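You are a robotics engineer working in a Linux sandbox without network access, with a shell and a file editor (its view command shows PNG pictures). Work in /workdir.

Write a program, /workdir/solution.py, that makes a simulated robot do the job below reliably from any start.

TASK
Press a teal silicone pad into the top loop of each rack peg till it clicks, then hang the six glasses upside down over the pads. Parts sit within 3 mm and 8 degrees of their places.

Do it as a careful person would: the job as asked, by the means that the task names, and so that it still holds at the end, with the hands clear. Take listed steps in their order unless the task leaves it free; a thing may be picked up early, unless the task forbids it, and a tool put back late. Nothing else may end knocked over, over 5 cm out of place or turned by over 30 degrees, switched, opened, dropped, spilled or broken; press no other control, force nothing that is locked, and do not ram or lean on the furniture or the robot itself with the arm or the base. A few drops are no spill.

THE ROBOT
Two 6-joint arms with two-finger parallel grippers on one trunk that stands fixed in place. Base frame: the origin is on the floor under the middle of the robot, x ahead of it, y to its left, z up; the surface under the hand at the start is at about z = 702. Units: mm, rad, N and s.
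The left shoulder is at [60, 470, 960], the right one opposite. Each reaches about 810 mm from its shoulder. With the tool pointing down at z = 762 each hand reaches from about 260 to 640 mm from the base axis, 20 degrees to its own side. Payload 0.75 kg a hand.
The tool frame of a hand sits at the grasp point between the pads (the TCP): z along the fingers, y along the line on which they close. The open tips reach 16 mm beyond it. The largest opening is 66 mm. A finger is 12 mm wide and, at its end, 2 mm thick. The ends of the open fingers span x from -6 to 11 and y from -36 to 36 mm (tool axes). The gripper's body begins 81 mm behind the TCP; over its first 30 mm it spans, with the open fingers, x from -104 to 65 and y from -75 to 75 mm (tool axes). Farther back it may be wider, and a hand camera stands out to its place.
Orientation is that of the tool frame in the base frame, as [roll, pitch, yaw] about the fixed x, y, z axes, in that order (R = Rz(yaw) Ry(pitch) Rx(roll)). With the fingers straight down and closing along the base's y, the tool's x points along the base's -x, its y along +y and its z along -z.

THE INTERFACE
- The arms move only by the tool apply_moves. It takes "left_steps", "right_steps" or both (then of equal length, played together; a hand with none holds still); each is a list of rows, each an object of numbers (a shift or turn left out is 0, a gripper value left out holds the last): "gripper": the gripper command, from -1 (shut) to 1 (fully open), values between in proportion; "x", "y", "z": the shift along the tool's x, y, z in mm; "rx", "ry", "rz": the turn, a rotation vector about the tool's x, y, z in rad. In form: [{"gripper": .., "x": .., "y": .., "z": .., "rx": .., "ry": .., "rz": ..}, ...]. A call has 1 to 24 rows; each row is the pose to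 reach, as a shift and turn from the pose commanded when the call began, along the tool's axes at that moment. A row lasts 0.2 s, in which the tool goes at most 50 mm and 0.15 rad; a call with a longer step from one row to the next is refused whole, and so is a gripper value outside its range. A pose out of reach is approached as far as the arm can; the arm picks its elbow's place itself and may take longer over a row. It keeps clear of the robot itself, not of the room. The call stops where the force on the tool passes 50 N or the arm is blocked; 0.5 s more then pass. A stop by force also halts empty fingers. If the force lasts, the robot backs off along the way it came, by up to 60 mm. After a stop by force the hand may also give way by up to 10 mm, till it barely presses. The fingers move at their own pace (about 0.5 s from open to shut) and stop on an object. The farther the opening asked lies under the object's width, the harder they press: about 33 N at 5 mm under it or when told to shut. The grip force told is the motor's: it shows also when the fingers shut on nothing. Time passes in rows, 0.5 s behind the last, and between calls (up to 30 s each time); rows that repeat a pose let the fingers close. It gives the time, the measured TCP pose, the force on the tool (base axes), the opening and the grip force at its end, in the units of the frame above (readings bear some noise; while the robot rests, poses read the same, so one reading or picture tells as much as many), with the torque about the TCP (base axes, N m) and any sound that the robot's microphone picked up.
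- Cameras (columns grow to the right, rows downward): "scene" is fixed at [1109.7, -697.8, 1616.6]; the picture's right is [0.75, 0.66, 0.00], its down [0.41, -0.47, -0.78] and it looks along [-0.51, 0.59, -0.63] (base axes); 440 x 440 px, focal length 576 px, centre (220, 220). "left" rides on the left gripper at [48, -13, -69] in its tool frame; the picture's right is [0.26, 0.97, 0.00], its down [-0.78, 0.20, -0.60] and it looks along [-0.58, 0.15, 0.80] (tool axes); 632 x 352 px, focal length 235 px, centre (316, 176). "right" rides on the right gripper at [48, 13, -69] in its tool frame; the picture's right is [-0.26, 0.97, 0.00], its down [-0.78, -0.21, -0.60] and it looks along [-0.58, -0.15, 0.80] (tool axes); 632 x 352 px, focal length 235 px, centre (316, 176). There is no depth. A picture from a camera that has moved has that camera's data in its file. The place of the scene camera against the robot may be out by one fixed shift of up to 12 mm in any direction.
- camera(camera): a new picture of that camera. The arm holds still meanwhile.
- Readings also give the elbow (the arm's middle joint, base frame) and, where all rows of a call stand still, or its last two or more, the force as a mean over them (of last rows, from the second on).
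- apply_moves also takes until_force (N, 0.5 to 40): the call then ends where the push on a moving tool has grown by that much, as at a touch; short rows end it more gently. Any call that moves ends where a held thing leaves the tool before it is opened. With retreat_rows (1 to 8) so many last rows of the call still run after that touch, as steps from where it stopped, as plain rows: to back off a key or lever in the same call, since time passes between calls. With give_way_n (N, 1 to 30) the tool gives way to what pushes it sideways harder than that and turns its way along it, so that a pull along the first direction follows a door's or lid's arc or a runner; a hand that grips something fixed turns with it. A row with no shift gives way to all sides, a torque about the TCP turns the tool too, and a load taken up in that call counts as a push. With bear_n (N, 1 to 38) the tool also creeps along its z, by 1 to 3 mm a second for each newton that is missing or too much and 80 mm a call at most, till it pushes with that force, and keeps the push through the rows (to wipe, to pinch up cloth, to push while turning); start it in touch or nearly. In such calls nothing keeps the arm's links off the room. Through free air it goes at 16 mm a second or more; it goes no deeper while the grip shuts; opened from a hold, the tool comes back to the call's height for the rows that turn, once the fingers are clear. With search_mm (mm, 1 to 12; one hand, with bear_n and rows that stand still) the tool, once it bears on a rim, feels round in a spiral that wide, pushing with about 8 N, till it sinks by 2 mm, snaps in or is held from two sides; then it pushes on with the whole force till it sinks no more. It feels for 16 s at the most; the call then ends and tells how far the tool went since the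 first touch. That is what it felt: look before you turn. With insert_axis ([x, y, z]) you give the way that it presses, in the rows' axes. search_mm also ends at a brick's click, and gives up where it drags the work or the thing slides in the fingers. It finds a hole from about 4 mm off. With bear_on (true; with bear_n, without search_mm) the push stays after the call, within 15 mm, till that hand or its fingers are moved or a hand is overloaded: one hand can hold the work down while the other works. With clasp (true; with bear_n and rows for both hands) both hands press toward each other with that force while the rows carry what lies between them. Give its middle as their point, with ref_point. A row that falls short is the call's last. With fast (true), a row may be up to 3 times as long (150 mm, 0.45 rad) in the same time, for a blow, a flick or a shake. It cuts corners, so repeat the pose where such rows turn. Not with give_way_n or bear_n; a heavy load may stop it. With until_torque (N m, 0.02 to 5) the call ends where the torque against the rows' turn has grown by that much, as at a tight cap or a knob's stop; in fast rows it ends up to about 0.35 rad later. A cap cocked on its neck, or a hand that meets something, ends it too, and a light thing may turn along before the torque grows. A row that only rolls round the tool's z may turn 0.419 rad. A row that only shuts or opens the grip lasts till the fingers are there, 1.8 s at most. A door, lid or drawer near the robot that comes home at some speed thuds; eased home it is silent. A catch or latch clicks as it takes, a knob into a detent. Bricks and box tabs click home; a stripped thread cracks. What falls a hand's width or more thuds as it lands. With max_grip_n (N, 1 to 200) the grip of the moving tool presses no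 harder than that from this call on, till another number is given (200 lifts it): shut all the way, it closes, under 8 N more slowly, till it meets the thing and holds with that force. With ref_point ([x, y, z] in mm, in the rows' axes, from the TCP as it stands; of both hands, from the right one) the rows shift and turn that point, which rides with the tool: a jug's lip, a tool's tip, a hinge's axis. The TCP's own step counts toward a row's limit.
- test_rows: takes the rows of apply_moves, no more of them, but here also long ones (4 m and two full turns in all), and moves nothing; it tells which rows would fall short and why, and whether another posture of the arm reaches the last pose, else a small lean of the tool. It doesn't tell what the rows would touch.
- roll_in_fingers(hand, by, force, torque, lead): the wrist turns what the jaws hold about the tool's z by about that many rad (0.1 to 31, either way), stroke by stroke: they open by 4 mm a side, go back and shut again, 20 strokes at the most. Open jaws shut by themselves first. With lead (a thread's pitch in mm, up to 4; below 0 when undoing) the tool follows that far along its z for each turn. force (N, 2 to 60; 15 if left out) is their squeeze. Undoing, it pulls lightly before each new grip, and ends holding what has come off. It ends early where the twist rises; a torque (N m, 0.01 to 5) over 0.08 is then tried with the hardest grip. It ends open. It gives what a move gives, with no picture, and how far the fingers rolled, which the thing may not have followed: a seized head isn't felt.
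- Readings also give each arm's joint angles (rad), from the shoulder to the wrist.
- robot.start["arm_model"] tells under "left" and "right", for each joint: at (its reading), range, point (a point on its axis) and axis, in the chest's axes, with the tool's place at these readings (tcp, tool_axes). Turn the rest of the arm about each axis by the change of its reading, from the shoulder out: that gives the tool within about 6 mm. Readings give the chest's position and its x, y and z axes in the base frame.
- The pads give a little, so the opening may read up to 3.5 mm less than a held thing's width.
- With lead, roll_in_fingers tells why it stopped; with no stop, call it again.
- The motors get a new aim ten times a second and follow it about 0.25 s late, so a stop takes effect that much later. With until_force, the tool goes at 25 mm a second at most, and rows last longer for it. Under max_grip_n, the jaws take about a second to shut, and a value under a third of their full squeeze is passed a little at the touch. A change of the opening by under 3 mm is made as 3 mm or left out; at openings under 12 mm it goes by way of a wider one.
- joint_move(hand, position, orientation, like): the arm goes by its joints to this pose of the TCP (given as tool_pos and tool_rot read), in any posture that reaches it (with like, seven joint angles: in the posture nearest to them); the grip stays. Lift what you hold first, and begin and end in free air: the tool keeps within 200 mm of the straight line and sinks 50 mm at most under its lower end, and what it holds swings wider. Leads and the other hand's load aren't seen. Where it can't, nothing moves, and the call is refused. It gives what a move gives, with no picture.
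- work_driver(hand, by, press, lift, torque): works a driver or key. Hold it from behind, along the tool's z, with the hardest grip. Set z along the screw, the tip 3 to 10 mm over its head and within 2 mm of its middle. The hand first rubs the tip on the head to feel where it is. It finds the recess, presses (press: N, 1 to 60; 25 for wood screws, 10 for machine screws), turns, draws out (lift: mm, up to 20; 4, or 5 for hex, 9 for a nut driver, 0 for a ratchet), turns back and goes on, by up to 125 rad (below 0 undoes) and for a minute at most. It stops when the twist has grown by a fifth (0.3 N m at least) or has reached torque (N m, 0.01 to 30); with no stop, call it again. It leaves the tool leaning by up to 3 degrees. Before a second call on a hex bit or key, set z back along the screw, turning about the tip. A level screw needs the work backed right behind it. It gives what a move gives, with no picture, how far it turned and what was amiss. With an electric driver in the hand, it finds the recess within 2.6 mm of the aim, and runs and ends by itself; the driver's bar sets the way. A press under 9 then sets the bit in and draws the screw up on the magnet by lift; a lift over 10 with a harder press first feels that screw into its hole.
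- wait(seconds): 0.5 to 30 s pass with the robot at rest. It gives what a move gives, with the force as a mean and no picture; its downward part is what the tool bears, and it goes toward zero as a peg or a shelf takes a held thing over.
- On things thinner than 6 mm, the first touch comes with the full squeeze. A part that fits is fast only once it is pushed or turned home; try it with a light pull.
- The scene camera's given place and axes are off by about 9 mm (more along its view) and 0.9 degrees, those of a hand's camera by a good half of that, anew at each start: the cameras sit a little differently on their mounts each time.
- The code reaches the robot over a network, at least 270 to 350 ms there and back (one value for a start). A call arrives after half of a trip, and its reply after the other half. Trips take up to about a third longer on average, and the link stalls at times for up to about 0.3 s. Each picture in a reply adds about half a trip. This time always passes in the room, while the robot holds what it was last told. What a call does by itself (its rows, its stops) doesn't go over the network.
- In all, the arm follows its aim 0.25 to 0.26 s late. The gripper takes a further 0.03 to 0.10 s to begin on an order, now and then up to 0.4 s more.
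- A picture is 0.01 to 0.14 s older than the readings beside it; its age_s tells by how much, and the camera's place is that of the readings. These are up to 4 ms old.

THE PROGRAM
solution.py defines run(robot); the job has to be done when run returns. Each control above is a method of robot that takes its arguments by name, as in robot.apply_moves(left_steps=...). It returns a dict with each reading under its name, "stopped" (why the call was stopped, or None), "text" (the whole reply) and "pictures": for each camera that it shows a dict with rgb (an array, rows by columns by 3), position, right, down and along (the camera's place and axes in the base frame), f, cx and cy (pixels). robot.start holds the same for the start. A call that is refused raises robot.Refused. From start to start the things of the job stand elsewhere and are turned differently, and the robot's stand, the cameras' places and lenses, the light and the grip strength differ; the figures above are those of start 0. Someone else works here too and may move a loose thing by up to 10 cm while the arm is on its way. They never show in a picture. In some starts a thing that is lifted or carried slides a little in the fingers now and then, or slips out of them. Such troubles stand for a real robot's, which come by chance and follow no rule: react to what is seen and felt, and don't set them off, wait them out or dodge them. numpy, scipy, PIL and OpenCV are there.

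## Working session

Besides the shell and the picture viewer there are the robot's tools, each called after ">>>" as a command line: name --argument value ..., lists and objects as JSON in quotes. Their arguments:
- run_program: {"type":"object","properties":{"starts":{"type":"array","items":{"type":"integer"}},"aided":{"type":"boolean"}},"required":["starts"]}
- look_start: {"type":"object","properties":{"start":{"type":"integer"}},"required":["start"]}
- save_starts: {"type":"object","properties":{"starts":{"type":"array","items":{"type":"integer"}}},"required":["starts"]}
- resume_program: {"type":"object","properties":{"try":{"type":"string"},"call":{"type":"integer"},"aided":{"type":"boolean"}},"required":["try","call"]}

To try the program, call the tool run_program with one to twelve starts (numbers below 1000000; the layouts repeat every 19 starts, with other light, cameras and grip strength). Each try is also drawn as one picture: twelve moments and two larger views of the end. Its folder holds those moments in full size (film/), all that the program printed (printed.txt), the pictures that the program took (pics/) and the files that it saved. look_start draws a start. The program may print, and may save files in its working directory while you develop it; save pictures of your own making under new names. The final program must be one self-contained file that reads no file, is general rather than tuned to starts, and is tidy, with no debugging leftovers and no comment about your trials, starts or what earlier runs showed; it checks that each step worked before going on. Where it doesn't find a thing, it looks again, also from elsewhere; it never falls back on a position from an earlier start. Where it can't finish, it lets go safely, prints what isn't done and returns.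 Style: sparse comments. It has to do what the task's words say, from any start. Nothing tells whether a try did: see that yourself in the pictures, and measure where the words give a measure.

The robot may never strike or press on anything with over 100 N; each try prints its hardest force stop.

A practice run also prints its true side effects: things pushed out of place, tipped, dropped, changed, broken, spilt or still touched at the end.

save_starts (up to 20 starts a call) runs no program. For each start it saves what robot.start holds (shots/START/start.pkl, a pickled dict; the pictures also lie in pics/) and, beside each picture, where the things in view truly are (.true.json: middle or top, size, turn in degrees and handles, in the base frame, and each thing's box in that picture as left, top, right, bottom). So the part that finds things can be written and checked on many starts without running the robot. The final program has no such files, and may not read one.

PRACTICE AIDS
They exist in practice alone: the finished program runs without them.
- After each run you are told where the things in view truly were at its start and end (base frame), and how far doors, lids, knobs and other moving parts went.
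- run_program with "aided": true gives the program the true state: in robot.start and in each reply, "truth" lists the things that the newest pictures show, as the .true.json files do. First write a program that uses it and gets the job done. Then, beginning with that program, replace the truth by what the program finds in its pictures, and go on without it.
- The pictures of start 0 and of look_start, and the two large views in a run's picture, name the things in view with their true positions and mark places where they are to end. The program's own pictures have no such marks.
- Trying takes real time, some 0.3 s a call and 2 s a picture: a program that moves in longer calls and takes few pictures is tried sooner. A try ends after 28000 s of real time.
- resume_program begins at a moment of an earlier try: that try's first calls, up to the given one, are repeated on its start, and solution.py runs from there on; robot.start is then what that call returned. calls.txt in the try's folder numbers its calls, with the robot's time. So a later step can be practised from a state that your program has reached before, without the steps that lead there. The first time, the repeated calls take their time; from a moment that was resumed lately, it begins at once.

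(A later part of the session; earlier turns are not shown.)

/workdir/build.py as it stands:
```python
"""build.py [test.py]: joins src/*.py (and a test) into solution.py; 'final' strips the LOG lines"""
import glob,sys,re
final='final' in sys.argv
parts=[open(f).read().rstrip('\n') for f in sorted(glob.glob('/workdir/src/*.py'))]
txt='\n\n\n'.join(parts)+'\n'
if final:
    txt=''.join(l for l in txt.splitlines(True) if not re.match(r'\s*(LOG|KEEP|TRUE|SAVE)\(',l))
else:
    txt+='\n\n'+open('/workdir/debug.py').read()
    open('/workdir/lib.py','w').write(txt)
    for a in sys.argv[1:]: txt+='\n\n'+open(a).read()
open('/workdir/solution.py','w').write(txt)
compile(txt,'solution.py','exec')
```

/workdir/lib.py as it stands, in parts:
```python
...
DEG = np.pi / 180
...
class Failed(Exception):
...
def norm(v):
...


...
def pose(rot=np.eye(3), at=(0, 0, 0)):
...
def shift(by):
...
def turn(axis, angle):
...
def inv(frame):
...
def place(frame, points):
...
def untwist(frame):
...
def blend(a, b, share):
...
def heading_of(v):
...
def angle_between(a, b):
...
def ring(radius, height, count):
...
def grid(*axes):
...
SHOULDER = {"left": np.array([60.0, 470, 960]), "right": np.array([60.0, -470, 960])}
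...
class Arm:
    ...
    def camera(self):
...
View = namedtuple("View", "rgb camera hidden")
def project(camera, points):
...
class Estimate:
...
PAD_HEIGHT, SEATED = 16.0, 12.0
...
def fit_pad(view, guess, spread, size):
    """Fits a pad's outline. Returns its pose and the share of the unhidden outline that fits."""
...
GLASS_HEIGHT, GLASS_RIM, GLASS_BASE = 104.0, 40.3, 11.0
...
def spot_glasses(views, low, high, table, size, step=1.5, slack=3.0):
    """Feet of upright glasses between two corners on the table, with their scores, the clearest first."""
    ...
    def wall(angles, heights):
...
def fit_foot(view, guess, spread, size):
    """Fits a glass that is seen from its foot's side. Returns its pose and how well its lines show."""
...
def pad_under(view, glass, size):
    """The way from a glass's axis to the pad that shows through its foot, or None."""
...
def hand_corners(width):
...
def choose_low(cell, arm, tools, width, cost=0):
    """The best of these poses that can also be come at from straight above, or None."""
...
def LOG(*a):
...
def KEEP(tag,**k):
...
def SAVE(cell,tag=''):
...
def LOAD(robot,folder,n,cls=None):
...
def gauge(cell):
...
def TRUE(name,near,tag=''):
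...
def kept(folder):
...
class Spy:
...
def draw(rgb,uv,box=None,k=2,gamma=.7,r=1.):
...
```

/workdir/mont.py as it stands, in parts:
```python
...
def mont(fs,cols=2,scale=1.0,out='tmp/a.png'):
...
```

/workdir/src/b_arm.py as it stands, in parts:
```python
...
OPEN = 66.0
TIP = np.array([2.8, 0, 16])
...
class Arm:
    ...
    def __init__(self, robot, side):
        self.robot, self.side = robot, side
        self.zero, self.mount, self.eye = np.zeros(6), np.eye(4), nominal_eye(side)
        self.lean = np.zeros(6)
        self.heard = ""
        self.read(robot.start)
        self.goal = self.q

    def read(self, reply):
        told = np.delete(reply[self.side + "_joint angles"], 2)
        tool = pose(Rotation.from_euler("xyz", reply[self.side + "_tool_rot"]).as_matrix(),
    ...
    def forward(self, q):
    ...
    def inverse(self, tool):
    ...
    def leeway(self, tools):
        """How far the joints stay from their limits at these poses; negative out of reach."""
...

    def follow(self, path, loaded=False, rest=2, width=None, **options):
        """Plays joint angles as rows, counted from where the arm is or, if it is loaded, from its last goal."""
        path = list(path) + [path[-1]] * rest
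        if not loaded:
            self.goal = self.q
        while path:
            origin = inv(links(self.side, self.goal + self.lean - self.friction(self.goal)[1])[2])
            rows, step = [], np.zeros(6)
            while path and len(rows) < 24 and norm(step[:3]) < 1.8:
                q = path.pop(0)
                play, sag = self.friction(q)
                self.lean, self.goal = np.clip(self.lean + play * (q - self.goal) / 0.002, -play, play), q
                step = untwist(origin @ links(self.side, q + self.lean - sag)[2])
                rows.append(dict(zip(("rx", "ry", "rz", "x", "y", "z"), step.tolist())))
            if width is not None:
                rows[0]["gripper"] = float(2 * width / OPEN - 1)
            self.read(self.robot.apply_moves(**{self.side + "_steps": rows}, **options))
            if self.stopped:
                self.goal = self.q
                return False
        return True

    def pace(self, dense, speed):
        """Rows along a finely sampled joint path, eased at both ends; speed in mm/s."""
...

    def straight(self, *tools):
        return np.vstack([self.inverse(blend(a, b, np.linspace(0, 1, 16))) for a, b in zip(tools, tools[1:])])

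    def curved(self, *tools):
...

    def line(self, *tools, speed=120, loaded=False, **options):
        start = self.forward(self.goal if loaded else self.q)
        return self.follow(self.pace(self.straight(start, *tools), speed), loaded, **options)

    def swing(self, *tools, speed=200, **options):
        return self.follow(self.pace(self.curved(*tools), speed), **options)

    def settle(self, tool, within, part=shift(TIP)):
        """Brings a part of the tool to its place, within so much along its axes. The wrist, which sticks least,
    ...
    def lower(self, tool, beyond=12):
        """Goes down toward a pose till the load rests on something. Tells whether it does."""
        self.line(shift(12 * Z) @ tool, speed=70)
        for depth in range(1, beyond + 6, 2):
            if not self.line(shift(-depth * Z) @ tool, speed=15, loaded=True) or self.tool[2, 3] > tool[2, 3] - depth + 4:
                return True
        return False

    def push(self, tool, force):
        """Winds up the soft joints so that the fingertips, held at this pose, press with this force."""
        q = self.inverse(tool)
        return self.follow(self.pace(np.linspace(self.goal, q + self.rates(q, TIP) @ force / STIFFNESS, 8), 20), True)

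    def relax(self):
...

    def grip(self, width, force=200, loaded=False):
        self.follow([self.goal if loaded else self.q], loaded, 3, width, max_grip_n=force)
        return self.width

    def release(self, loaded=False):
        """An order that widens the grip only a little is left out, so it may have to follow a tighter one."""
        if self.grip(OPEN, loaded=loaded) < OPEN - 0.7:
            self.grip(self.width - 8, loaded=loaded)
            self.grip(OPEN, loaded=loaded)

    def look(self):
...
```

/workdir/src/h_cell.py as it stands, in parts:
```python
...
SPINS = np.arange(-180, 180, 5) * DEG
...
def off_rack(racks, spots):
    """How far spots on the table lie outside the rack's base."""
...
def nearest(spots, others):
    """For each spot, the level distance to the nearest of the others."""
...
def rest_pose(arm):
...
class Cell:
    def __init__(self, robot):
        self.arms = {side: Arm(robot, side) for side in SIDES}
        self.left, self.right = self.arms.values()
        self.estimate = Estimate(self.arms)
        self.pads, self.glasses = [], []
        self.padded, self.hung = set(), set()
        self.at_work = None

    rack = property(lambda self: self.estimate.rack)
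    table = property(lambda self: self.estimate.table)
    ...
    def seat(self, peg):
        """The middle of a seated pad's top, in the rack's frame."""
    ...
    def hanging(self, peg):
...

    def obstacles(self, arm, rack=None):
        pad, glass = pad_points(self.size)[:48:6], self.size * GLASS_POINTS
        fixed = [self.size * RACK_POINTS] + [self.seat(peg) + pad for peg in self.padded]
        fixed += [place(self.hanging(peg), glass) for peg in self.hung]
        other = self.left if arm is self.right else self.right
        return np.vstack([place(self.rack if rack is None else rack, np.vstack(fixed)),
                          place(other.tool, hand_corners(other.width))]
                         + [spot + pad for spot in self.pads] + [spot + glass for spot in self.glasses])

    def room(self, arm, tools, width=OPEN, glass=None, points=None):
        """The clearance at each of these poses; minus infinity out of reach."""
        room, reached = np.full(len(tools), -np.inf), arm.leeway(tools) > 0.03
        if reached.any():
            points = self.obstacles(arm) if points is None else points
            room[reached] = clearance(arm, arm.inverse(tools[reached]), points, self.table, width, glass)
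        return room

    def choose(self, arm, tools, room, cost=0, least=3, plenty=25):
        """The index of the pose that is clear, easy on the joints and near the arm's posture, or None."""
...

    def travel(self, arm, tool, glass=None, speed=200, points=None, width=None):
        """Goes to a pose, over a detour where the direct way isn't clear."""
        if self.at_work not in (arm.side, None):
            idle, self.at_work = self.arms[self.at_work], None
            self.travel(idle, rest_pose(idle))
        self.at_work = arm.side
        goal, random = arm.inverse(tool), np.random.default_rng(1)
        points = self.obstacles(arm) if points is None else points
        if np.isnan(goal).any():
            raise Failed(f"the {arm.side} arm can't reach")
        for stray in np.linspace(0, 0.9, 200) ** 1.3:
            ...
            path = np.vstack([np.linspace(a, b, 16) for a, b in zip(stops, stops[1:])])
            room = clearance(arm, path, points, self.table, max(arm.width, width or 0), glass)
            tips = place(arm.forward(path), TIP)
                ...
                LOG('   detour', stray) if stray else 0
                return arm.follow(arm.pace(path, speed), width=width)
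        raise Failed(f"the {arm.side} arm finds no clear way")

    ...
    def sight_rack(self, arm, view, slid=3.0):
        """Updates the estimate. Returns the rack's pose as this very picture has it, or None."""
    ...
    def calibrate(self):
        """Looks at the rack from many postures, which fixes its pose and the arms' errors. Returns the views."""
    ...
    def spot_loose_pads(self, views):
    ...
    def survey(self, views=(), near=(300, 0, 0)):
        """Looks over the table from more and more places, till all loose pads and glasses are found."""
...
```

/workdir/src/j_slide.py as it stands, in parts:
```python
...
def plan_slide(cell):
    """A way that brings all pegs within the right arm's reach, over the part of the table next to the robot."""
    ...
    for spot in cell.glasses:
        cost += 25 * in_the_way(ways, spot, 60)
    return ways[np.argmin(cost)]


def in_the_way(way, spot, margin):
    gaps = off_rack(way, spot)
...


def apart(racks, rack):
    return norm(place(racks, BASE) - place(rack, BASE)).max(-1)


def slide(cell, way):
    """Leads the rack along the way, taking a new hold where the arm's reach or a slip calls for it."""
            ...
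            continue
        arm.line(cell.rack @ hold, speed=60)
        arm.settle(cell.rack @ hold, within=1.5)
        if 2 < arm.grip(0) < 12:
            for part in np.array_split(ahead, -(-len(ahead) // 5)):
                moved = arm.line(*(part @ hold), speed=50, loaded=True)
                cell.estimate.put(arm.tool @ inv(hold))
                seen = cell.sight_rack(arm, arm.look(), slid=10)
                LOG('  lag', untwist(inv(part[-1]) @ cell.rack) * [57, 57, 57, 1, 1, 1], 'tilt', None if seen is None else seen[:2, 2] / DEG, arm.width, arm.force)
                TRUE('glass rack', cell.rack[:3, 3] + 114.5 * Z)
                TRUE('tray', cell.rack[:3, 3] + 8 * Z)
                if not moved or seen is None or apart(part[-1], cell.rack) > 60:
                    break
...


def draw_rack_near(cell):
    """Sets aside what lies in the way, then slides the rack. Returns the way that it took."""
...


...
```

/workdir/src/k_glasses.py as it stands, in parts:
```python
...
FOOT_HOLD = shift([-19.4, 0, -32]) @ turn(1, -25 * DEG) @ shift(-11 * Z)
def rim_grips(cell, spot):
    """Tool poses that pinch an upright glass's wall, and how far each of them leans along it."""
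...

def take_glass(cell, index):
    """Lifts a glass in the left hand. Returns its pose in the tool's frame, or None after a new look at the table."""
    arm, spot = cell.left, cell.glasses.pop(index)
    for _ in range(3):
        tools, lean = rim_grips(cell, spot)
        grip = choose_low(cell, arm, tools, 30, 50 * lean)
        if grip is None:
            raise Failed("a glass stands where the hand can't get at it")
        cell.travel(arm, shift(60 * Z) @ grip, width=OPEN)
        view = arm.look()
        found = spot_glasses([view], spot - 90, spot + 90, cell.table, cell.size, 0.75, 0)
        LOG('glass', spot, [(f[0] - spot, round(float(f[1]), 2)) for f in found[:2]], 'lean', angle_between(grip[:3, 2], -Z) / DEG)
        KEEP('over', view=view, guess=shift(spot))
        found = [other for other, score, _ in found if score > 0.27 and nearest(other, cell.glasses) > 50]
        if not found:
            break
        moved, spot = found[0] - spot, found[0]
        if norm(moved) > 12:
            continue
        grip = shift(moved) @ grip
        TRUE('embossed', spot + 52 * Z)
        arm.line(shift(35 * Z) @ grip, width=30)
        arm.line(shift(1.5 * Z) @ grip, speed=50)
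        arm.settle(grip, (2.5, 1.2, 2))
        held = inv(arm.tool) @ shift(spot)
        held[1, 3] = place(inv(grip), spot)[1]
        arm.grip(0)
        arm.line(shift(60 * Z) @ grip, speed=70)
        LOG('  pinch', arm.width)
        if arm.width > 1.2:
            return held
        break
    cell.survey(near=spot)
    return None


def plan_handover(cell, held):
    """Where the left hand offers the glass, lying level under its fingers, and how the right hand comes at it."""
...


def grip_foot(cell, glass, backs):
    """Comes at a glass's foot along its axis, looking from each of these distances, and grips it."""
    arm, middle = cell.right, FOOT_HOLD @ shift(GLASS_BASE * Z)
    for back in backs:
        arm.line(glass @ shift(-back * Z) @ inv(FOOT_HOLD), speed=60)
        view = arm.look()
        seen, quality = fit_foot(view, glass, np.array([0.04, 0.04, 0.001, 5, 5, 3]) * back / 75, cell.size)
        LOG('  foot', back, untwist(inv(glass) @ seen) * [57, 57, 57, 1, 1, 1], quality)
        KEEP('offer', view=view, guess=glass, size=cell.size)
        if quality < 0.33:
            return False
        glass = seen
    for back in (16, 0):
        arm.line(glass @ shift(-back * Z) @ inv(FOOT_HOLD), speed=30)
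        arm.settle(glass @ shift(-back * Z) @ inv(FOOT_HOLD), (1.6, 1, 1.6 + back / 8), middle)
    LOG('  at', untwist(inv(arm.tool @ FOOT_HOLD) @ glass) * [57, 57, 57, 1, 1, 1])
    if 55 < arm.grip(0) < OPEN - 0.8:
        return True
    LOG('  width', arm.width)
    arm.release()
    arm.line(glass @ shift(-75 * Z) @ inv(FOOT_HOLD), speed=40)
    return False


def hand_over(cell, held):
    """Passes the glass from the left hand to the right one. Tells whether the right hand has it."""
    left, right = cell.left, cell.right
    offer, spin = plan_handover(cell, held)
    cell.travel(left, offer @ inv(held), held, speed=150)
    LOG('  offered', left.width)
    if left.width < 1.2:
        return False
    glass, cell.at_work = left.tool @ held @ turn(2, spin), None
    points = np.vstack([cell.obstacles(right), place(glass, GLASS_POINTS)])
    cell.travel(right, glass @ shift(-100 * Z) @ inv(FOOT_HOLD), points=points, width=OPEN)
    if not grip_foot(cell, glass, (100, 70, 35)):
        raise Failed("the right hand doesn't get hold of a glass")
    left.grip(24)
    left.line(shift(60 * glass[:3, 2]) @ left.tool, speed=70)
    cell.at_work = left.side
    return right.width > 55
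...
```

View /workdir/tmp/a.png

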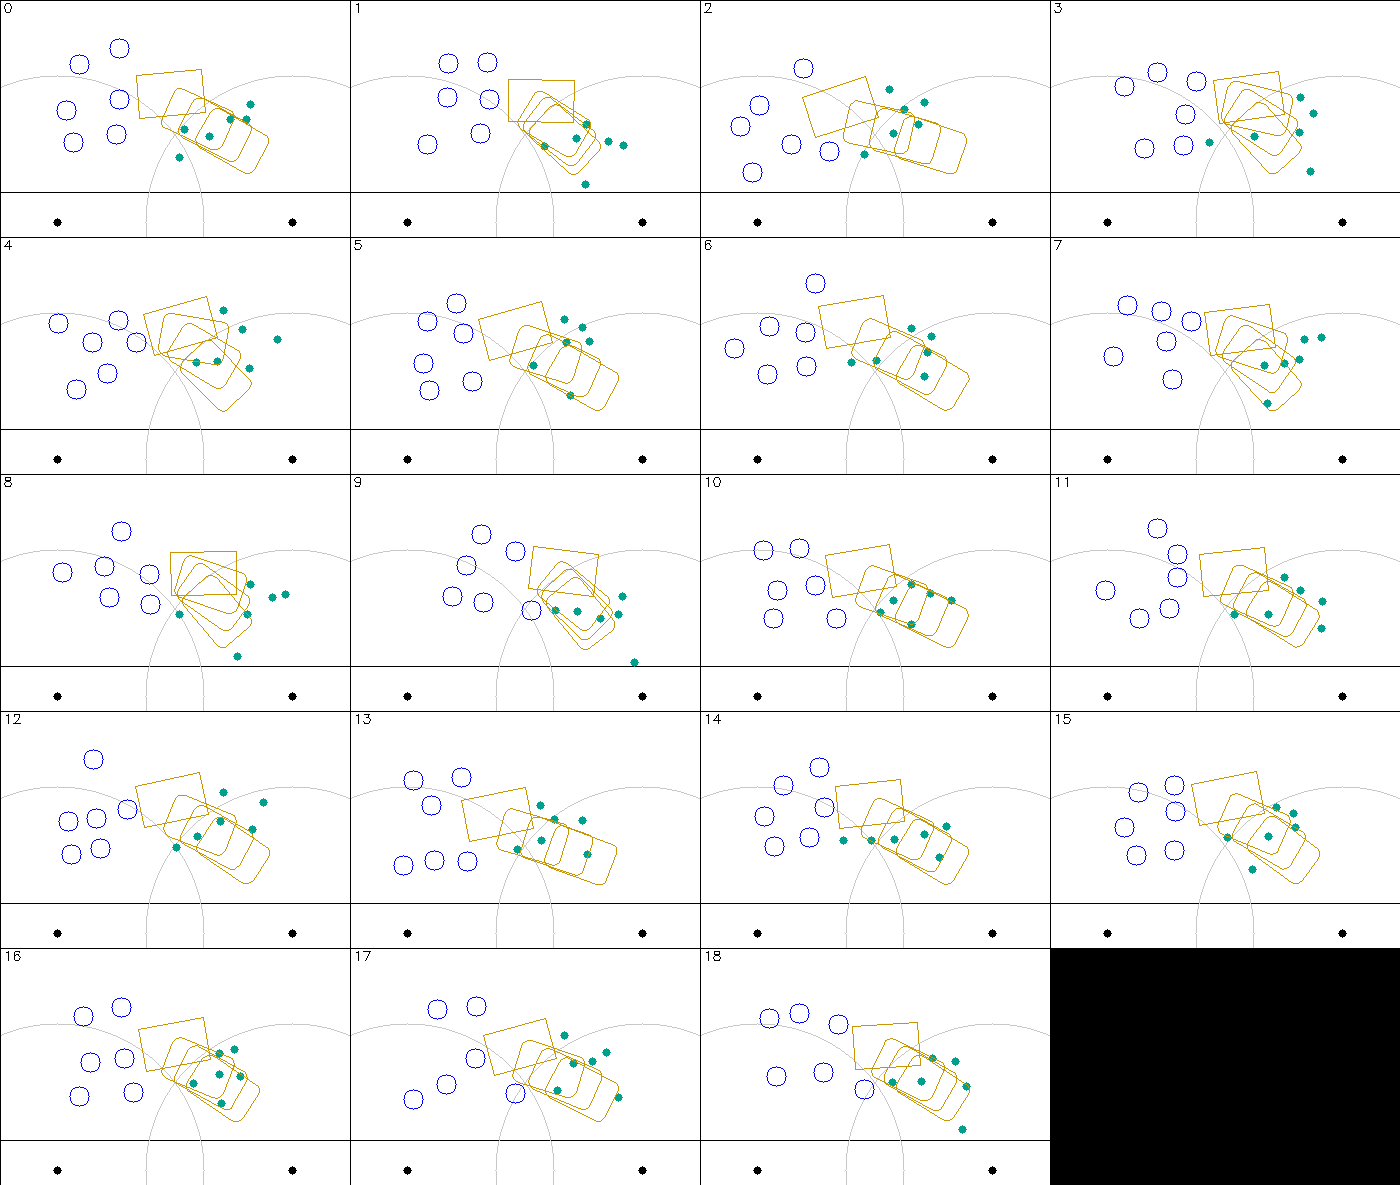

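```bash
cd /workdir && cp -r src tmp/src_bak1 && python - <<'E'
import re
def sub(f,*pairs):
    s=open(f).read()
    for a,b in pairs:
        assert a in s,(f,a); s=s.replace(a,b)
    open(f,'w').write(s)
open('ed.py','w').write('''def sub(f,*pairs):
    f='/workdir/'+f; s=open(f).read()
    for a,b in pairs:
        assert a in s,(f,a); s=s.replace(a,b)
    open(f,'w').write(s)
def cut(f,a,b,new):
    f='/workdir/'+f; s=open(f).read(); i=s.index(a); j=s.index(b,i+1) if b else len(s)
    open(f,'w').write(s[:i]+new+s[j:])
''')
from ed import *
sub('src/b_arm.py',('''        self.lean = np.zeros(6)
        self.heard = ""
''','''        self.lean, self.heard = np.zeros(6), ""
        self.pad = self.glass = None  # the pose of what it holds, in the tool's frame
'''),
('''    def grip(self, width, force=200, loaded=False):
        self.follow([self.goal if loaded else self.q], loaded, 3, width, max_grip_n=force)
        return self.width
''','''    def grip(self, width):
        self.follow([self.goal], True, 3, width)
        return self.width
'''),
('''    def release(self, loaded=False):
        """An order that widens the grip only a little is left out, so it may have to follow a tighter one."""
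        if self.grip(OPEN, loaded=loaded) < OPEN - 0.7:
            self.grip(self.width - 8, loaded=loaded)
            self.grip(OPEN, loaded=loaded)
''','''    def release(self, width):
        self.pad = self.glass = None
        for _ in range(3):
            if self.grip(width) > width - 0.7:
                break
'''),
('''        """Plays joint angles as rows, counted from where the arm is or, if it is loaded, from its last goal."""
''','''        """Plays joint angles as rows, counted from where the arm is or, if it is loaded, from its last goal."""
'''),
('''                self.goal = self.q
                return False
        return True
''','''                self.goal = self.q
                raise Failed(f"the {self.side} arm was {self.stopped}")
'''),
('''def follow(self, path, loaded=False, rest=2, width=None, **options):''','''def follow(self, path, loaded=False, rest=2, width=None):'''),
('''rows}, **options))''','''rows}))'''),
('''    def line(self, *tools, speed=120, loaded=False, **options):
        start = self.forward(self.goal if loaded else self.q)
        return self.follow(self.pace(self.straight(start, *tools), speed), loaded, **options)

    def swing(self, *tools, speed=200, **options):
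        return self.follow(self.pace(self.curved(*tools), speed), **options)
''','''    def line(self, *tools, speed=120, loaded=False, width=None):
        stops = (self.forward(self.goal if loaded else self.q),) + tools
        dense = np.vstack([self.inverse(blend(a, b, np.linspace(0, 1, 16))) for a, b in zip(stops, tools)])
        self.follow(self.pace(dense, speed), loaded, width=width)

    def swing(self, tool):
        self.follow(self.pace(np.linspace(self.q, self.inverse(tool), 24), 200))

    def rise(self, by, speed=70):
        self.line(shift(by * Z) @ self.tool, speed=speed)
'''),
('''        return self.follow(self.pace(np.linspace(self.goal''','''        self.follow(self.pace(np.linspace(self.goal'''),
('''            if not self.line(shift(-depth * Z) @ tool, speed=15, loaded=True) or self.tool[2, 3] > tool[2, 3] - depth + 4:
''','''            self.line(shift(-depth * Z) @ tool, speed=15, loaded=True)
            if self.tool[2, 3] > tool[2, 3] - depth + 4:
'''))
cut('src/b_arm.py','    def straight(','    def line(','')

sub('src/h_cell.py',
('''        self.at_work = None

''','''        self.at_work = self.way = None

'''),
('''def room(self, arm, tools, width=OPEN, glass=None, points=None):''','''def room(self, arm, tools, width=OPEN, points=None):'''),
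('''points, self.table, width, glass)''','''points, self.table, width)'''),
('''def travel(self, arm, tool, glass=None, speed=200, points=None, width=None):''','''def travel(self, arm, tool, width=None):'''),
('''        goal, random = arm.inverse(tool), np.random.default_rng(1)
        points = self.obstacles(arm) if points is None else points
''','''        goal, points, random = arm.inverse(tool), self.obstacles(arm), np.random.default_rng(1)
'''),
('''max(arm.width, width or 0), glass)''','''max(arm.width, width or 0), arm.glass)'''),
('''arm.pace(path, speed)''','''arm.pace(path, 200 if arm.glass is None else 150)'''),
('''        return np.vstack([place(self.rack if rack is None else rack, np.vstack(fixed)),
                          place(other.tool, hand_corners(other.width))]
                         + [spot + pad for spot in self.pads] + [spot + glass for spot in self.glasses])
''','''        hand = [hand_corners(other.width)] + ([] if other.glass is None else [place(other.glass, glass)])
        return np.vstack([place(self.rack, np.vstack(fixed)), place(other.tool, np.vstack(hand))]
                         + [spot + pad for spot in self.pads] + [spot + glass for spot in self.glasses])
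'''),
('''def obstacles(self, arm, rack=None):''','''def obstacles(self, arm):'''),
('''    def travel(self''','''    def choose_low(self, arm, tools, width, cost=0):
        """The best of these poses that can also be come at from straight above, or None."""
        room = np.minimum(self.room(arm, tools, width), self.room(arm, shift(60 * Z) @ tools, width))
        best = self.choose(arm, tools, room, cost)
        return None if best is None else tools[best]

    def travel(self'''))
E
cat > src/i_pads.py <<'E'
# ---- Setting things aside

def in_the_way(way, spots, margin):
    gaps = off_rack(way, spots)
    return gaps.min(0) < np.minimum(margin, gaps[0] - 1)


def pad_can_stay(way, spots, margin=0):
    gaps = off_rack(way, spots)
    return (gaps.min(0) > 45 + margin) & (gaps[-1] > 60 + margin) & (nearest(spots, SHOULDER["right"]) < 575 - margin)


def set_aside(cell, arm):
    """Sets what the hand holds on a free spot next to the robot, off the rack's way."""
    spots = grid(np.arange(255, 420, 12), np.arange(-480, 600, 12), [cell.table])
    spots = spots[(nearest(spots, cell.pads) > 70) & (nearest(spots, cell.glasses) > 120)]
    if arm.pad is not None:
        spots = spots[pad_can_stay(cell.way, spots, 15)] + cell.size * PAD_HEIGHT * Z
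        order, hold, width, things = spots @ [1, 0.1, 0], inv(arm.pad), 48, cell.pads
    else:
        spots = spots[off_rack(cell.way, spots).min(0) > 100]
        order, hold, width, things = nearest(spots, arm.tool[:3, 3]), inv(arm.glass), 30, cell.glasses
        if arm is cell.right:
            hold, width = shift(cell.size * GLASS_HEIGHT * Z) @ turn(0, np.pi) @ hold, OPEN
    for spot in spots[np.argsort(order)]:
        tool = cell.choose_low(arm, shift(spot) @ turn(2, SPINS) @ hold, width)
        if tool is not None:
            LOG('aside', spot)
            cell.travel(arm, shift(60 * Z) @ tool)
            arm.line(shift(6 * Z) @ tool, speed=70)
            arm.line(shift(-1.5 * Z) @ tool, speed=15)
            arm.release(width)
            arm.rise(60)
            return things.append(spot)
    raise Failed("there is no free place on the table")


# ---- Handling pads

def pad_grip(cell, spot):
    """The arm and the tool pose that take a pad by its cap."""
    spin, lean = grid(SPINS[::2], np.array([0, 15, -15, 30, -30, 42, -42]) * DEG).T
    tools = shift(spot - cell.size * 6 * Z) @ turn(2, spin) @ turn(1, np.pi - lean) @ shift(3 * Z - TIP)
    for arm in (cell.right, cell.left):
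        grip = cell.choose_low(arm, tools, 52, 50 * np.abs(lean))
        if grip is not None:
            return arm, grip
    raise Failed("a pad lies where no hand can get at it")


def check_pad(cell, arm, view):
    seen, quality = fit_pad(view, arm.tool @ arm.pad, (0.002, 0.002, 0.002, 2.5, 0.7, 1.5), cell.size)
    LOG('  held', untwist(inv(arm.tool @ arm.pad) @ seen)[3:], quality, arm.width)
    KEEP('held', view=view, seen=seen, size=cell.size)
    if quality < 0.5 or arm.width < 20:
        raise Failed("a pad doesn't sit right between the fingers")
    arm.pad = inv(arm.tool) @ seen


def take_pad(cell, index):
    """Lifts a loose pad. Returns the arm that holds it."""
    spot = cell.pads.pop(index)
    for _ in range(3):
        arm, grip = pad_grip(cell, spot)
        cell.travel(arm, shift(60 * Z) @ grip, width=52)
        view = arm.look()
        spots = [other for other in cell.spot_loose_pads([view]) if nearest(other, cell.pads) > 20] or [spot]
        guess = min(spots, key=lambda other: norm(other - spot))
        seen, quality = fit_pad(view, shift(guess), (0.01, 0.01, 0.01, 4, 4, 1), cell.size)
        moved, spot = seen[:3, 3] - spot, seen[:3, 3]
        LOG('pad', arm.side, spot, moved, quality, 'lean', angle_between(grip[:3, 2], -Z) / DEG)
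        KEEP('pad', view=view, seen=seen, size=cell.size)
        if quality > 0.6 and norm(moved) < 12:
            break
    else:
        raise Failed("a pad isn't where it was seen")
    grip = shift(moved) @ grip
    arm.line(shift(25 * Z) @ grip, shift(1.5 * Z) @ grip, speed=70)
    arm.settle(grip, (0.9, 1.8, 0.9))
    arm.pad = inv(arm.tool) @ pose(turn(2, heading_of(arm.tool[:3, 1]) - np.pi / 2), spot)
    arm.pad[1, 3] = 0
    arm.grip(0)
    arm.rise(60)
    check_pad(cell, arm, arm.look())
    return arm


def press_pad(cell, peg):
    """Presses the pad in the right hand into a peg's loop till it clicks."""
    arm = cell.right
    tool = cell.choose_low(arm, cell.rack @ shift(cell.seat(peg)) @ turn(2, SPINS) @ inv(arm.pad), 46)
    if tool is None:
        raise Failed("a peg is out of reach")
    seated = inv(cell.rack) @ tool @ arm.pad
    cell.travel(arm, shift(60 * Z) @ tool)
    for _ in range(3):
        arm.line(shift(14 * Z) @ tool, speed=60)
        view = arm.look()
        check_pad(cell, arm, view)
        rack = cell.sight_rack(arm, view)
        tool = (cell.rack if rack is None else rack) @ seated @ inv(arm.pad)
        KEEP('press', view=view, rack=rack, size=cell.size)
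        arm.settle(shift(9.5 * Z) @ tool, (0.6, 0.6, 1.5))
        arm.heard = ""
        arm.line(shift(3 * Z) @ tool, speed=12, loaded=True)
        for force in (5, 12, 19, 26, 33, 39):
            if "snap" not in arm.heard:
                arm.push(tool, -force * Z)
                LOG('   push', peg, force, (place(arm.tool, TIP) - place(tool, TIP)), arm.force, arm.width)
        arm.push(arm.tool, -2 * Z)
        if "snap" in arm.heard:
            break
    else:
        arm.rise(60)
        raise Failed("a pad doesn't click in")
    arm.release(46)
    arm.rise(45)
    view = arm.look()
    cell.sight_rack(arm, view)
    seen, quality = fit_pad(view, cell.rack @ seated, (0.01, 0.01, 0.01, 3, 3, 3), cell.size)
    LOG('  seated', untwist(inv(cell.rack @ seated) @ seen)[3:], quality)
    TRUE('silicone', seen[:3, 3] - 7.9 * Z)
    if quality < 0.5 or norm(seen[:3, 3] - place(cell.rack, cell.seat(peg))) > 6:
        raise Failed("a pad doesn't sit in its loop")
    cell.padded.add(peg)


def fit_next_pad(cell, failures):
    if not cell.pads:
        raise Failed("a pad wasn't found")
    arm = take_pad(cell, failures % len(cell.pads))
    if arm is cell.right and angle_between(arm.tool[:3, 2], -Z) < 20 * DEG:
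        press_pad(cell, min(set(range(6)) - cell.padded))
    else:
        set_aside(cell, arm)
    return len(cell.padded) == 6
E
python - <<'E'
import sys; sys.path.insert(0,'/workdir')
from ed import *
cut('src/j_slide.py','def in_the_way','def apart','')
sub('src/j_slide.py',("25 * in_the_way(ways, spot, 60)","25 * in_the_way(np.swapaxes(ways, 0, 1), spot, 60)"),
("moved = arm.line(","arm.line("),("if not moved or seen is None","if seen is None"),("within=1.5","1.5"),
("            return\n        ahead","            return True\n        ahead"))
cut('src/j_slide.py','def draw_rack_near',None,'''def clear_way(cell, failures):
    """Sets aside one thing that lies in the rack's way. Tells whether the way is clear."""
    for look_again in (True, False):
        cell.way = plan_slide(cell)
        pads = [i for i, spot in enumerate(cell.pads) if not pad_can_stay(cell.way, spot)]
        glasses = [i for i, spot in enumerate(cell.glasses) if in_the_way(cell.way, spot, 60)]
        LOG('in the way', pads, glasses)
        pads.sort(key=lambda i: norm(cell.pads[i] - SHOULDER["right"]))
        jobs = [(take_glass, i) for i in glasses] + [(take_pad, i) for i in pads]
        if jobs:
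            take, index = jobs[failures % len(jobs)]
            set_aside(cell, take(cell, index))
            return False
        if look_again:
            cell.survey()
    return True
''')
cut('src/k_glasses.py','def take_glass','def plan_handover','''def take_glass(cell, index):
    """Lifts a glass by its wall. Returns the arm that holds it."""
    arm, spot = cell.left, cell.glasses.pop(index)
    for _ in range(3):
        tools, lean = rim_grips(cell, spot)
        grip = cell.choose_low(arm, tools, 30, 50 * lean)
        if grip is None:
            raise Failed("a glass stands where the hand can't get at it")
        cell.travel(arm, shift(60 * Z) @ grip, width=OPEN)
        view = arm.look()
        found = spot_glasses([view], spot - 90, spot + 90, cell.table, cell.size, 0.75, 0)
        LOG('glass', spot, [(f[0] - spot, round(float(f[1]), 2)) for f in found[:2]], 'lean', angle_between(grip[:3, 2], -Z) / DEG)
        KEEP('over', view=view, guess=shift(spot))
        found = [other for other, score, _ in found if score > 0.27 and nearest(other, cell.glasses) > 50]
        if found and norm(found[0] - spot) < 12:
            break
        spot = found[0] if found else spot
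    else:
        raise Failed("a glass isn't where it was seen")
    grip, spot = shift(found[0] - spot) @ grip, found[0]
    TRUE('embossed', spot + 52 * Z)
    arm.line(shift(35 * Z) @ grip, width=30)
    arm.line(shift(1.5 * Z) @ grip, speed=50)
    arm.settle(grip, (2.5, 1.2, 2))
    arm.glass = inv(arm.tool) @ shift(spot)
    arm.glass[1, 3] = place(inv(grip), spot)[1]
    arm.grip(0)
    arm.rise(60)
    LOG('  pinch', arm.width)
    if arm.width < 1.2:
        raise Failed("a glass wasn't gripped")
    return arm


''')
cut('src/k_glasses.py','def grip_foot',None,'''def grip_foot(cell, glass, backs):
    """Comes at a glass's foot along its axis, looking from each of these distances. Tells whether it is gripped."""
    arm = cell.right
    for back in backs:
        arm.line(glass @ shift(-back * Z) @ inv(FOOT_HOLD), speed=60)
        view = arm.look()
        seen, quality = fit_foot(view, glass, np.array([0.04, 0.04, 0.001, 5, 5, 3]) * back / 75, cell.size)
        LOG('  foot', back, untwist(inv(glass) @ seen) * [57, 57, 57, 1, 1, 1], quality)
        KEEP('offer', view=view, guess=glass, size=cell.size)
        if quality < 0.33:
            return False
        glass = seen
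    for back in (16, 0):
        tool = glass @ shift(-back * Z) @ inv(FOOT_HOLD)
        arm.line(tool, speed=30)
        arm.settle(tool, (1.6, 1, 1.6 + back / 8), FOOT_HOLD)
    LOG('  at', untwist(inv(arm.tool @ FOOT_HOLD) @ glass) * [57, 57, 57, 1, 1, 1])
    if 55 < arm.grip(0) < OPEN - 0.8:
        arm.glass = FOOT_HOLD
        return True
    LOG('  width', arm.width)
    arm.release(OPEN)
    arm.line(glass @ shift(-75 * Z) @ inv(FOOT_HOLD), speed=40)
    return False


def hand_over(cell):
    left, right = cell.left, cell.right
    offer, spin = plan_handover(cell, left.glass)
    cell.travel(left, offer @ inv(left.glass))
    LOG('  offered', left.width)
    glass, cell.at_work = left.tool @ left.glass @ turn(2, spin), None
    cell.travel(right, glass @ shift(-100 * Z) @ inv(FOOT_HOLD), width=OPEN)
    if not grip_foot(cell, glass, (100, 70, 35)):
        raise Failed("the right hand doesn't get hold of a glass")
    left.release(24)
    left.line(shift(60 * glass[:3, 2]) @ left.tool, speed=70)
    cell.at_work = left.side


def check_glass(cell, view):
    arm = cell.right
    seen, quality = fit_foot(view, arm.tool @ arm.glass, (0.015, 0.04, 0.001, 2, 0.3, 1), cell.size)
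    LOG('  held', untwist(inv(arm.tool @ FOOT_HOLD) @ seen) * [57, 57, 57, 1, 1, 1], quality, arm.width)
    KEEP('ingrip', view=view, guess=arm.tool @ arm.glass, size=cell.size, spread=(0.015, 0.04, 0.001, 2, 0.3, 1))
    if arm.width < 50:
        raise Failed("a glass has left the right hand")
    arm.glass = inv(arm.tool) @ seen
    return seen


def hang_glass(cell, peg):
    """Hangs the glass in the right hand over a pad, and takes it up again till it hangs in the middle."""
    arm = cell.right
    places = cell.hanging(peg) @ turn(2, SPINS)
    tools = cell.rack @ places @ inv(arm.glass)
    room = np.min([cell.room(arm, shift(up * Z) @ tools) for up in (0, 40, 120)], 0)
    best = cell.choose(arm, tools, room, -2 * np.clip(room, 0, 10), least=0)
    if best is None:
        raise Failed("a peg is out of reach")
    LOG('hang', peg, SPINS[best] / DEG, room[best], arm.leeway(tools[best]))
    cell.travel(arm, shift(120 * Z) @ tools[best])
    view = arm.look()
    check_glass(cell, view)
    rack = cell.sight_rack(arm, view)
    goal = (cell.rack if rack is None else rack) @ places[best]
    arm.lower(goal @ inv(arm.glass))
    LOG('  down', (arm.tool @ arm.glass)[:3, 3] - goal[:3, 3], (arm.forward(arm.goal) @ arm.glass)[2, 3] - goal[2, 3], arm.force)
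    view = arm.look()
    glass = check_glass(cell, view)
    off = pad_under(view, glass, cell.size)
    LOG('  off', off)
    arm.relax()
    if off is None:
        arm.rise(120)
        raise Failed("no pad shows under a glass")
    for good in (1.5, 1.6, 1.8, 2, 2.2, 2.5, np.inf):
        goal = pose(goal, glass[:3, 3] + off)
        arm.rise(3, speed=20)
        arm.settle(shift(1.8 * Z) @ goal @ inv(arm.glass), (0.6, 0.6, 1), arm.glass)
        glass = pose(goal, place(arm.tool @ arm.glass, 1.8 * Z))
        arm.release(OPEN)
        cell.hung.add(peg)
        arm.rise(35, speed=40)
        view = arm.look()
        KEEP('hung', view=view, guess=glass, size=cell.size, spread=(0.02, 0.02, 0.001, 2, 2, 2))
        seen, quality = fit_foot(view, glass, (0.02, 0.02, 0.001, 2, 2, 2), cell.size)
        off = pad_under(view, seen, cell.size)
        LOG('  hung', glass[:3, 3] - goal[:3, 3], seen[:3, 3] - glass[:3, 3], seen[:2, 2] / DEG, quality, 'off', off)
        glass = seen
        if off is None or norm(off) < good or not grip_foot(cell, glass, ()):
            break
        check_glass(cell, arm.look())
    arm.rise(45)


def hang_next_glass(cell, failures):
    if cell.right.glass is None:
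        if not cell.glasses:
            raise Failed("a glass wasn't found")
        take_glass(cell, np.argsort(nearest(cell.glasses, SHOULDER["left"]))[failures % len(cell.glasses)])
        hand_over(cell)
    hang_glass(cell, next(peg for peg in (1, 4, 0, 2, 3, 5) if peg not in cell.hung))
    return len(cell.hung) == 6
''')
open('/workdir/src/z_run.py','w').write('''# ---- The job

def empty_hands(cell, keep_glass=False):
    for arm in cell.arms.values():
        if arm.width < 1.2:
            arm.pad = arm.glass = None
        if arm.pad is not None or arm.glass is not None and not (keep_glass and arm is cell.right):
            set_aside(cell, arm)


def persist(cell, step):
    """Repeats a step till it reports the end. After a failure the table is looked over anew."""
    failures = 0
    for _ in range(40):
        SAVE(cell, step.__name__)
        try:
            if step(cell, failures):
                return
            failures = 0
        except Failed as reason:
            LOG('FAILED', reason)
            failures += 1
            if failures > 6:
                raise
            near = cell.arms[cell.at_work or "right"].tool[:3, 3]
            empty_hands(cell, keep_glass=True)
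            cell.survey(near=near)
    raise Failed("the work doesn't come to an end")


def run(robot):
    cell = Cell(robot)
    views = cell.calibrate()
    LOG(gauge(cell))
    cell.survey(views)
    persist(cell, clear_way)
    slide(cell, cell.way)
    persist(cell, fit_next_pad)
    persist(cell, hang_next_glass)
    SAVE(cell, 'back')
    slide(cell, cell.way[::-1])
    cell.travel(cell.right, rest_pose(cell.right))
''')
E
cat > t/e9.py <<'E'
def run(robot):
    robot=Spy(robot); c=LOAD(robot,'036_start0',293)
    persist(c,hang_next_glass); SAVE(c); slide(c,c.way[::-1]); c.travel(c.right,rest_pose(c.right))
E
python build.py t/e9.py
```

```text
(no output)
```

>>> resume_program --try "036_start0" --call 293 --aided true

```text
start 0: the program crashed; ended at 1265 s after 315 calls; force stops 0; side effects: drip tray was pushed out of place; picture: runs/045_start0/film.png
truly, at the start (base frame, mm): embossed glass middle [382.0, 405.0, 754.0], turned -75.0 degrees; embossed glass middle [507.0, 433.0, 754.0], turned -70.0 degrees; embossed glass middle [414.0, 233.0, 754.0], turned -18.0 degrees; embossed glass middle [552.0, 224.0, 754.0], turned 31.0 degrees; embossed glass middle [694.0, 382.0, 754.0], turned 76.0 degrees; embossed glass middle [756.0, 221.0, 754.0], turned -162.0 degrees; silicone pad middle [433.0, -37.0, 709.0], turned 77.0 degrees; silicone pad middle [472.0, -287.0, 709.0], turned -97.0 degrees; silicone pad middle [320.0, -17.0, 709.0], turned -104.0 degrees; silicone pad middle [406.0, -137.0, 709.0], turned 27.0 degrees; silicone pad middle [473.0, -222.0, 709.0], turned 86.0 degrees; silicone pad middle [531.0, -302.0, 709.0], turned -85.0 degrees; glass rack middle [574.0, 17.0, 816.0], turned -85.0 degrees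; drip tray middle [574.0, 17.0, 709.0], turned -85.0 degrees; folded paper middle [580.0, -283.0, 707.0], its own corners [[577.0, -220.0, 714.0], [576.0, -346.0, 702.0], [583.0, -346.0, 702.0], [583.0, -220.0, 714.0]], 100% lying open
truly, at the end (base frame, mm): embossed glass middle [441.0, -268.0, 836.0], turned -147.0 degrees; embossed glass middle [484.0, -184.0, 836.0], turned -109.0 degrees; embossed glass middle [325.0, -206.0, 836.0], turned -51.0 degrees; embossed glass middle [397.0, -348.0, 836.0], turned 122.0 degrees; embossed glass middle [371.0, -122.0, 836.0], turned 14.0 degrees; embossed glass middle [756.0, 221.0, 754.0], turned -162.0 degrees; silicone pad middle [283.0, -288.0, 871.0], turned -145.0 degrees; empty cake cup middle [875.0, 197.0, 719.0], turned -83.0 degrees; desiccant sachet middle [897.0, 148.0, 705.0]; bottle flip cap middle [1000.0, 258.0, 908.0], turned to 138.2 degrees (shut 0.0, open 150.0); drink bottle middle [999.0, 300.0, 808.0], turned -88.0 degrees; glass rack middle [388.0, -229.0, 816.0], turned -118.0 degrees; hair tie packet middle [787.0, 548.0, 709.0]; drip tray middle [386.0, -229.0, 709.0], turned -118.0 degrees; folded paper middle [675.0, -202.0, 707.0], its own corners [[598.0, -230.0, 702.0], [705.0, -219.0, 702.0], [689.0, -170.0, 702.0], [596.0, -224.0, 702.0]], 100% lying open; crisp box middle [517.0, -528.0, 724.0], turned -106.0 degrees
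truly, parts that move: left table drawer slides from 0 (shut) to 440 (open) mm: 33.8 at the start, 33.8 to 33.8 on the way, 33.8 at the end; bottle flip cap turns from 0 (shut) to 150 (open) degrees: 138.2 at the start, 138.2 to 138.2 on the way, 138.2 at the end; tea box flap turns from 0 (shut) to 160 (open) degrees: 147.8 at the start, 147.8 to 147.8 on the way, 147.8 at the end
Traceback (most recent call last):
  File "solution.py", line 1527, in run
    persist(c,hang_next_glass); SAVE(c); slide(c,c.way[::-1]); c.travel(c.right,rest_pose(c.right))
    ~~~~~~~^^^^^^^^^^^^^^^^^^^
  File "solution.py", line 1434, in persist
    if step(cell, failures):
       ~~~~^^^^^^^^^^^^^^^^
  File "solution.py", line 1412, in hang_next_glass
    take_glass(cell, np.argsort(nearest(cell.glasses, SHOULDER["left"]))[failures % len(cell.glasses)])
    ~~~~~~~~~~^^^^^^^^^^^^^^^^^^^^^^^^^^^^^^^^^^^^^^^^^^^^^^^^^^^^^^^^^^^^^^^^^^^^^^^^^^^^^^^^^^^^^^^^^
  File "solution.py", line 1281, in take_glass
    raise Failed("a glass isn't where it was seen")
<run_path>.Failed: a glass isn't where it was seen
```

```bash
cd /workdir && ./L | grep -v "detour\|true embossed\|foot 70\|foot 35\| held \["
```

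```text
/workdir/runs/045_start0
297 609 glass [379.5 406. 700.98] [(([0. , 0. , 0.16]), 0.47)] lean 4.01
303 621 pinch 2.6
303 621 handover 300.0 60.0 430.0 110.0 30.0 0.43 [0.9 -0.32 1.68 0.34 0.87 -2.02] [0.9 0.74 1.08 1.94 1.59 -0.68]
305 630 offered 2.6
309 638 foot 100 [-2.91 0.7 0.02 -2.56 -2.04 1. ] 0.57
315 649 at [-0.06 -0.04 0.05 0.08 0.6 0.59]
318 655 hang 1 -180.0 19.18 0.68
326 680 down [-1.21 2.37 2.27] -3.0 [2.5 -0.1 7.6]
327 680 off [0.2 -1.54 0. ]
335 694 hung [-0.36 -0.55 -0.59] [0.44 -2.58 1.06] [-0.38 -0.06] 0.54 off [1.13 1.97 -0.01]
340 704 at [-0.4 -0.21 0.48 -0.88 0.24 -0.96]
349 718 hung [0.36 0.58 0.26] [0.53 -1.17 0.05] [-0.39 0.08] 0.55 off [-0.61 0.72 0.01]
353 727 glass [412.5 235. 700.98] [(([0. , 0. , 0.2]), 0.51), (([89.25, 27. , 0.2 ]), 0.16)] lean 4.01
357 736 pinch 3.2
357 736 handover 300.0 60.0 430.0 110.0 30.0 0.44 [0.9 -0.33 1.69 0.35 0.86 -2.07] [0.9 0.73 1.09 1.93 1.59 -0.7 ]
359 744 offered 3.2
363 752 foot 100 [-1.76 0.22 0.01 -1.32 -0.84 0.37] 0.59
371 766 at [-0.26 0.36 0.37 0.48 0.88 -0.43]
374 772 hang 4 0.0 18.76 0.68
382 796 down [1.58 0.72 1.6 ] -3.0 [0.3 0. 7.9]
383 796 off [-3.3 -2.03 -0.03]
390 807 hung [-0.6 0.16 0.14] [-1.17 0.28 0.94] [0.4 0.05] 0.55 off [1.4 -0. 0.01]
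395 820 glass [504. 434.5 700.98] [(([0.75, 0. , 0.19]), 0.47)] lean 4.01
399 829 pinch 3.6
399 829 handover 350.0 60.0 430.0 90.0 30.0 0.4 [0.56 -0.03 1.38 0.83 1.26 -2.64] [0.91 0.77 1.18 2.47 1.55 -0.01]
401 839 offered 3.6
405 847 foot 100 [1.66 -4.64 0.01 2.05 1.47 -1.8 ] 0.46
412 859 at [-0.11 0.51 0.12 -0.22 0.22 0.79]
415 865 hang 0 -160.0 6.18 0.49
423 890 down [1.42 0.7 1.29] -3.0 [1.2 0.8 4.8]
424 890 off [-1.86 -0.96 -0.03]
431 901 hung [0.25 0.28 0.41] [0.1 -1.07 -0.47] [-0.3 -0.07] 0.5 off [1.04 0.19 -0.01]
435 912 glass [550.5 226. 700.98] [(([0.75, 0. , 0.13]), 0.46)] lean 4.01
439 921 pinch 3.6
439 921 handover 300.0 60.0 430.0 110.0 30.0 0.41 [0.89 -0.33 1.69 0.37 0.87 -2.04] [0.9 0.75 1.07 1.97 1.62 -0.6 ]
441 930 offered 3.6
445 937 foot 100 [-1.48 0.65 0. -1.38 -0.77 0.42] 0.56
452 950 at [0.2 -0.36 0.07 0.68 -0.21 -0.66]
455 956 hang 2 150.0 6.41 0.83
464 983 down [1.01 1.85 -0.79] -5.0 [0.2 0.8 8.4]
465 983 off [-2.99 -1.36 -0. ]
475 999 hung [0.51 0.22 0.49] [0.89 -0.83 0.37] [0.03 0.58] 0.53 off [-1.27 0.16 0. ]
479 1009 glass [690. 383.5 700.98] [(([2.25, 0.75, 0.08]), 0.39)] lean 4.01
483 1018 pinch 3.2
483 1018 handover 400.0 0.0 430.0 90.0 30.0 0.4 [0.62 0.24 1.03 0.78 1.27 -2.53] [0.72 0.71 1.21 2.15 1.6 -0.43]
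486 1032 offered 3.2
490 1040 foot 100 [-2.28 1.08 0.01 -2.49 -2.05 0.2 ] 0.56
497 1052 at [-0.22 0.44 -0.13 0.61 0.54 0.12]
500 1059 hang 3 -20.0 6.18 0.65
508 1085 down [1.7 0.09 2. ] -3.0 [-4.9 -4.3 8.1]
509 1085 under 0.48
509 1085 off [-1.53 1.9 -0.01]
515 1094 hung [-0.31 0.11 -0.2 ] [-1.11 0.45 0.86] [0.15 -0.12] 0.51 off [0.76 -0.1 0. ]
520 1109 glass [753. 223. 700.98] [] lean 50.12
522 1111 glass [753. 223. 700.98] [] lean 50.12
524 1113 glass [753. 223. 700.98] [] lean 50.12
524 1113 FAILED a glass isn't where it was seen
531 1126 survey 3 pads [] glasses [[754.0, 224.0]]
534 1134 glass [754.5 224.5 701.06] [] lean 50.12
536 1136 glass [754.5 224.5 701.06] [] lean 50.12
538 1138 glass [754.5 224.5 701.06] [] lean 50.12
538 1138 FAILED a glass isn't where it was seen
545 1151 survey 3 pads [] glasses [[754.0, 224.0]]
548 1160 glass [754.5 224.5 701.06] [] lean 50.12
550 1162 glass [754.5 224.5 701.06] [] lean 50.12
552 1164 glass [754.5 224.5 701.06] [] lean 50.12
552 1164 FAILED a glass isn't where it was seen
559 1177 survey 3 pads [] glasses [[754.0, 224.0]]
562 1185 glass [754.5 224.5 701.06] [] lean 50.12
564 1187 glass [754.5 224.5 701.06] [] lean 50.12
566 1189 glass [754.5 224.5 701.06] [] lean 50.12
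566 1189 FAILED a glass isn't where it was seen
573 1202 survey 3 pads [] glasses [[754.0, 224.0]]
576 1210 glass [754.5 224.5 701.06] [(([1.5 , -0.75, 0. ]), 0.15)] lean 50.12
578 1212 glass [754.5 224.5 701.06] [] lean 50.12
580 1214 glass [754.5 224.5 701.06] [] lean 50.12
580 1214 FAILED a glass isn't where it was seen
587 1227 survey 3 pads [] glasses [[754.0, 224.0]]
590 1236 glass [754.5 224.5 701.06] [] lean 50.12
592 1237 glass [754.5 224.5 701.06] [] lean 50.12
594 1239 glass [754.5 224.5 701.06] [] lean 50.12
594 1239 FAILED a glass isn't where it was seen
601 1252 survey 3 pads [] glasses [[754.0, 224.0]]
604 1261 glass [754.5 224.5 701.06] [] lean 50.12
606 1263 glass [754.5 224.5 701.06] [] lean 50.12
608 1264 glass [754.5 224.5 701.06] [] lean 50.12
608 1264 FAILED a glass isn't where it was seen
  File "solution.py", line 1281, in take_glass
    raise Failed("a glass isn't where it was seen")
<run_path>.Failed: a glass isn't where it was seen
```

```bash
cd /workdir && cat > t/ov.py <<'E'
import sys,glob; sys.path.insert(0,'/workdir')
from lib import *
from mont import mont
ims=[]
for k in kept(sorted(glob.glob('/workdir/runs/'+sys.argv[1]+'*'))[-1]):
    if k['tag']=='over' and (len(sys.argv)<3 or str(k['n']) in sys.argv[2:]):
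        v=View(*k['view']); print(k['n'],place(inv(k['guess']),v.camera[:3,3]))
        im=v.rgb.copy(); im[v.hidden,2]+=40
        ims.append(draw(im,project(v.camera,place(k['guess'],ring(40.3,103,24))),k=1,r=1))
mont(ims,2)
E
python t/ov.py 045 479 520
```

```text
479 [-43.85 -38.64 227.44]
520 [-101.94    5.06  158.86]
```

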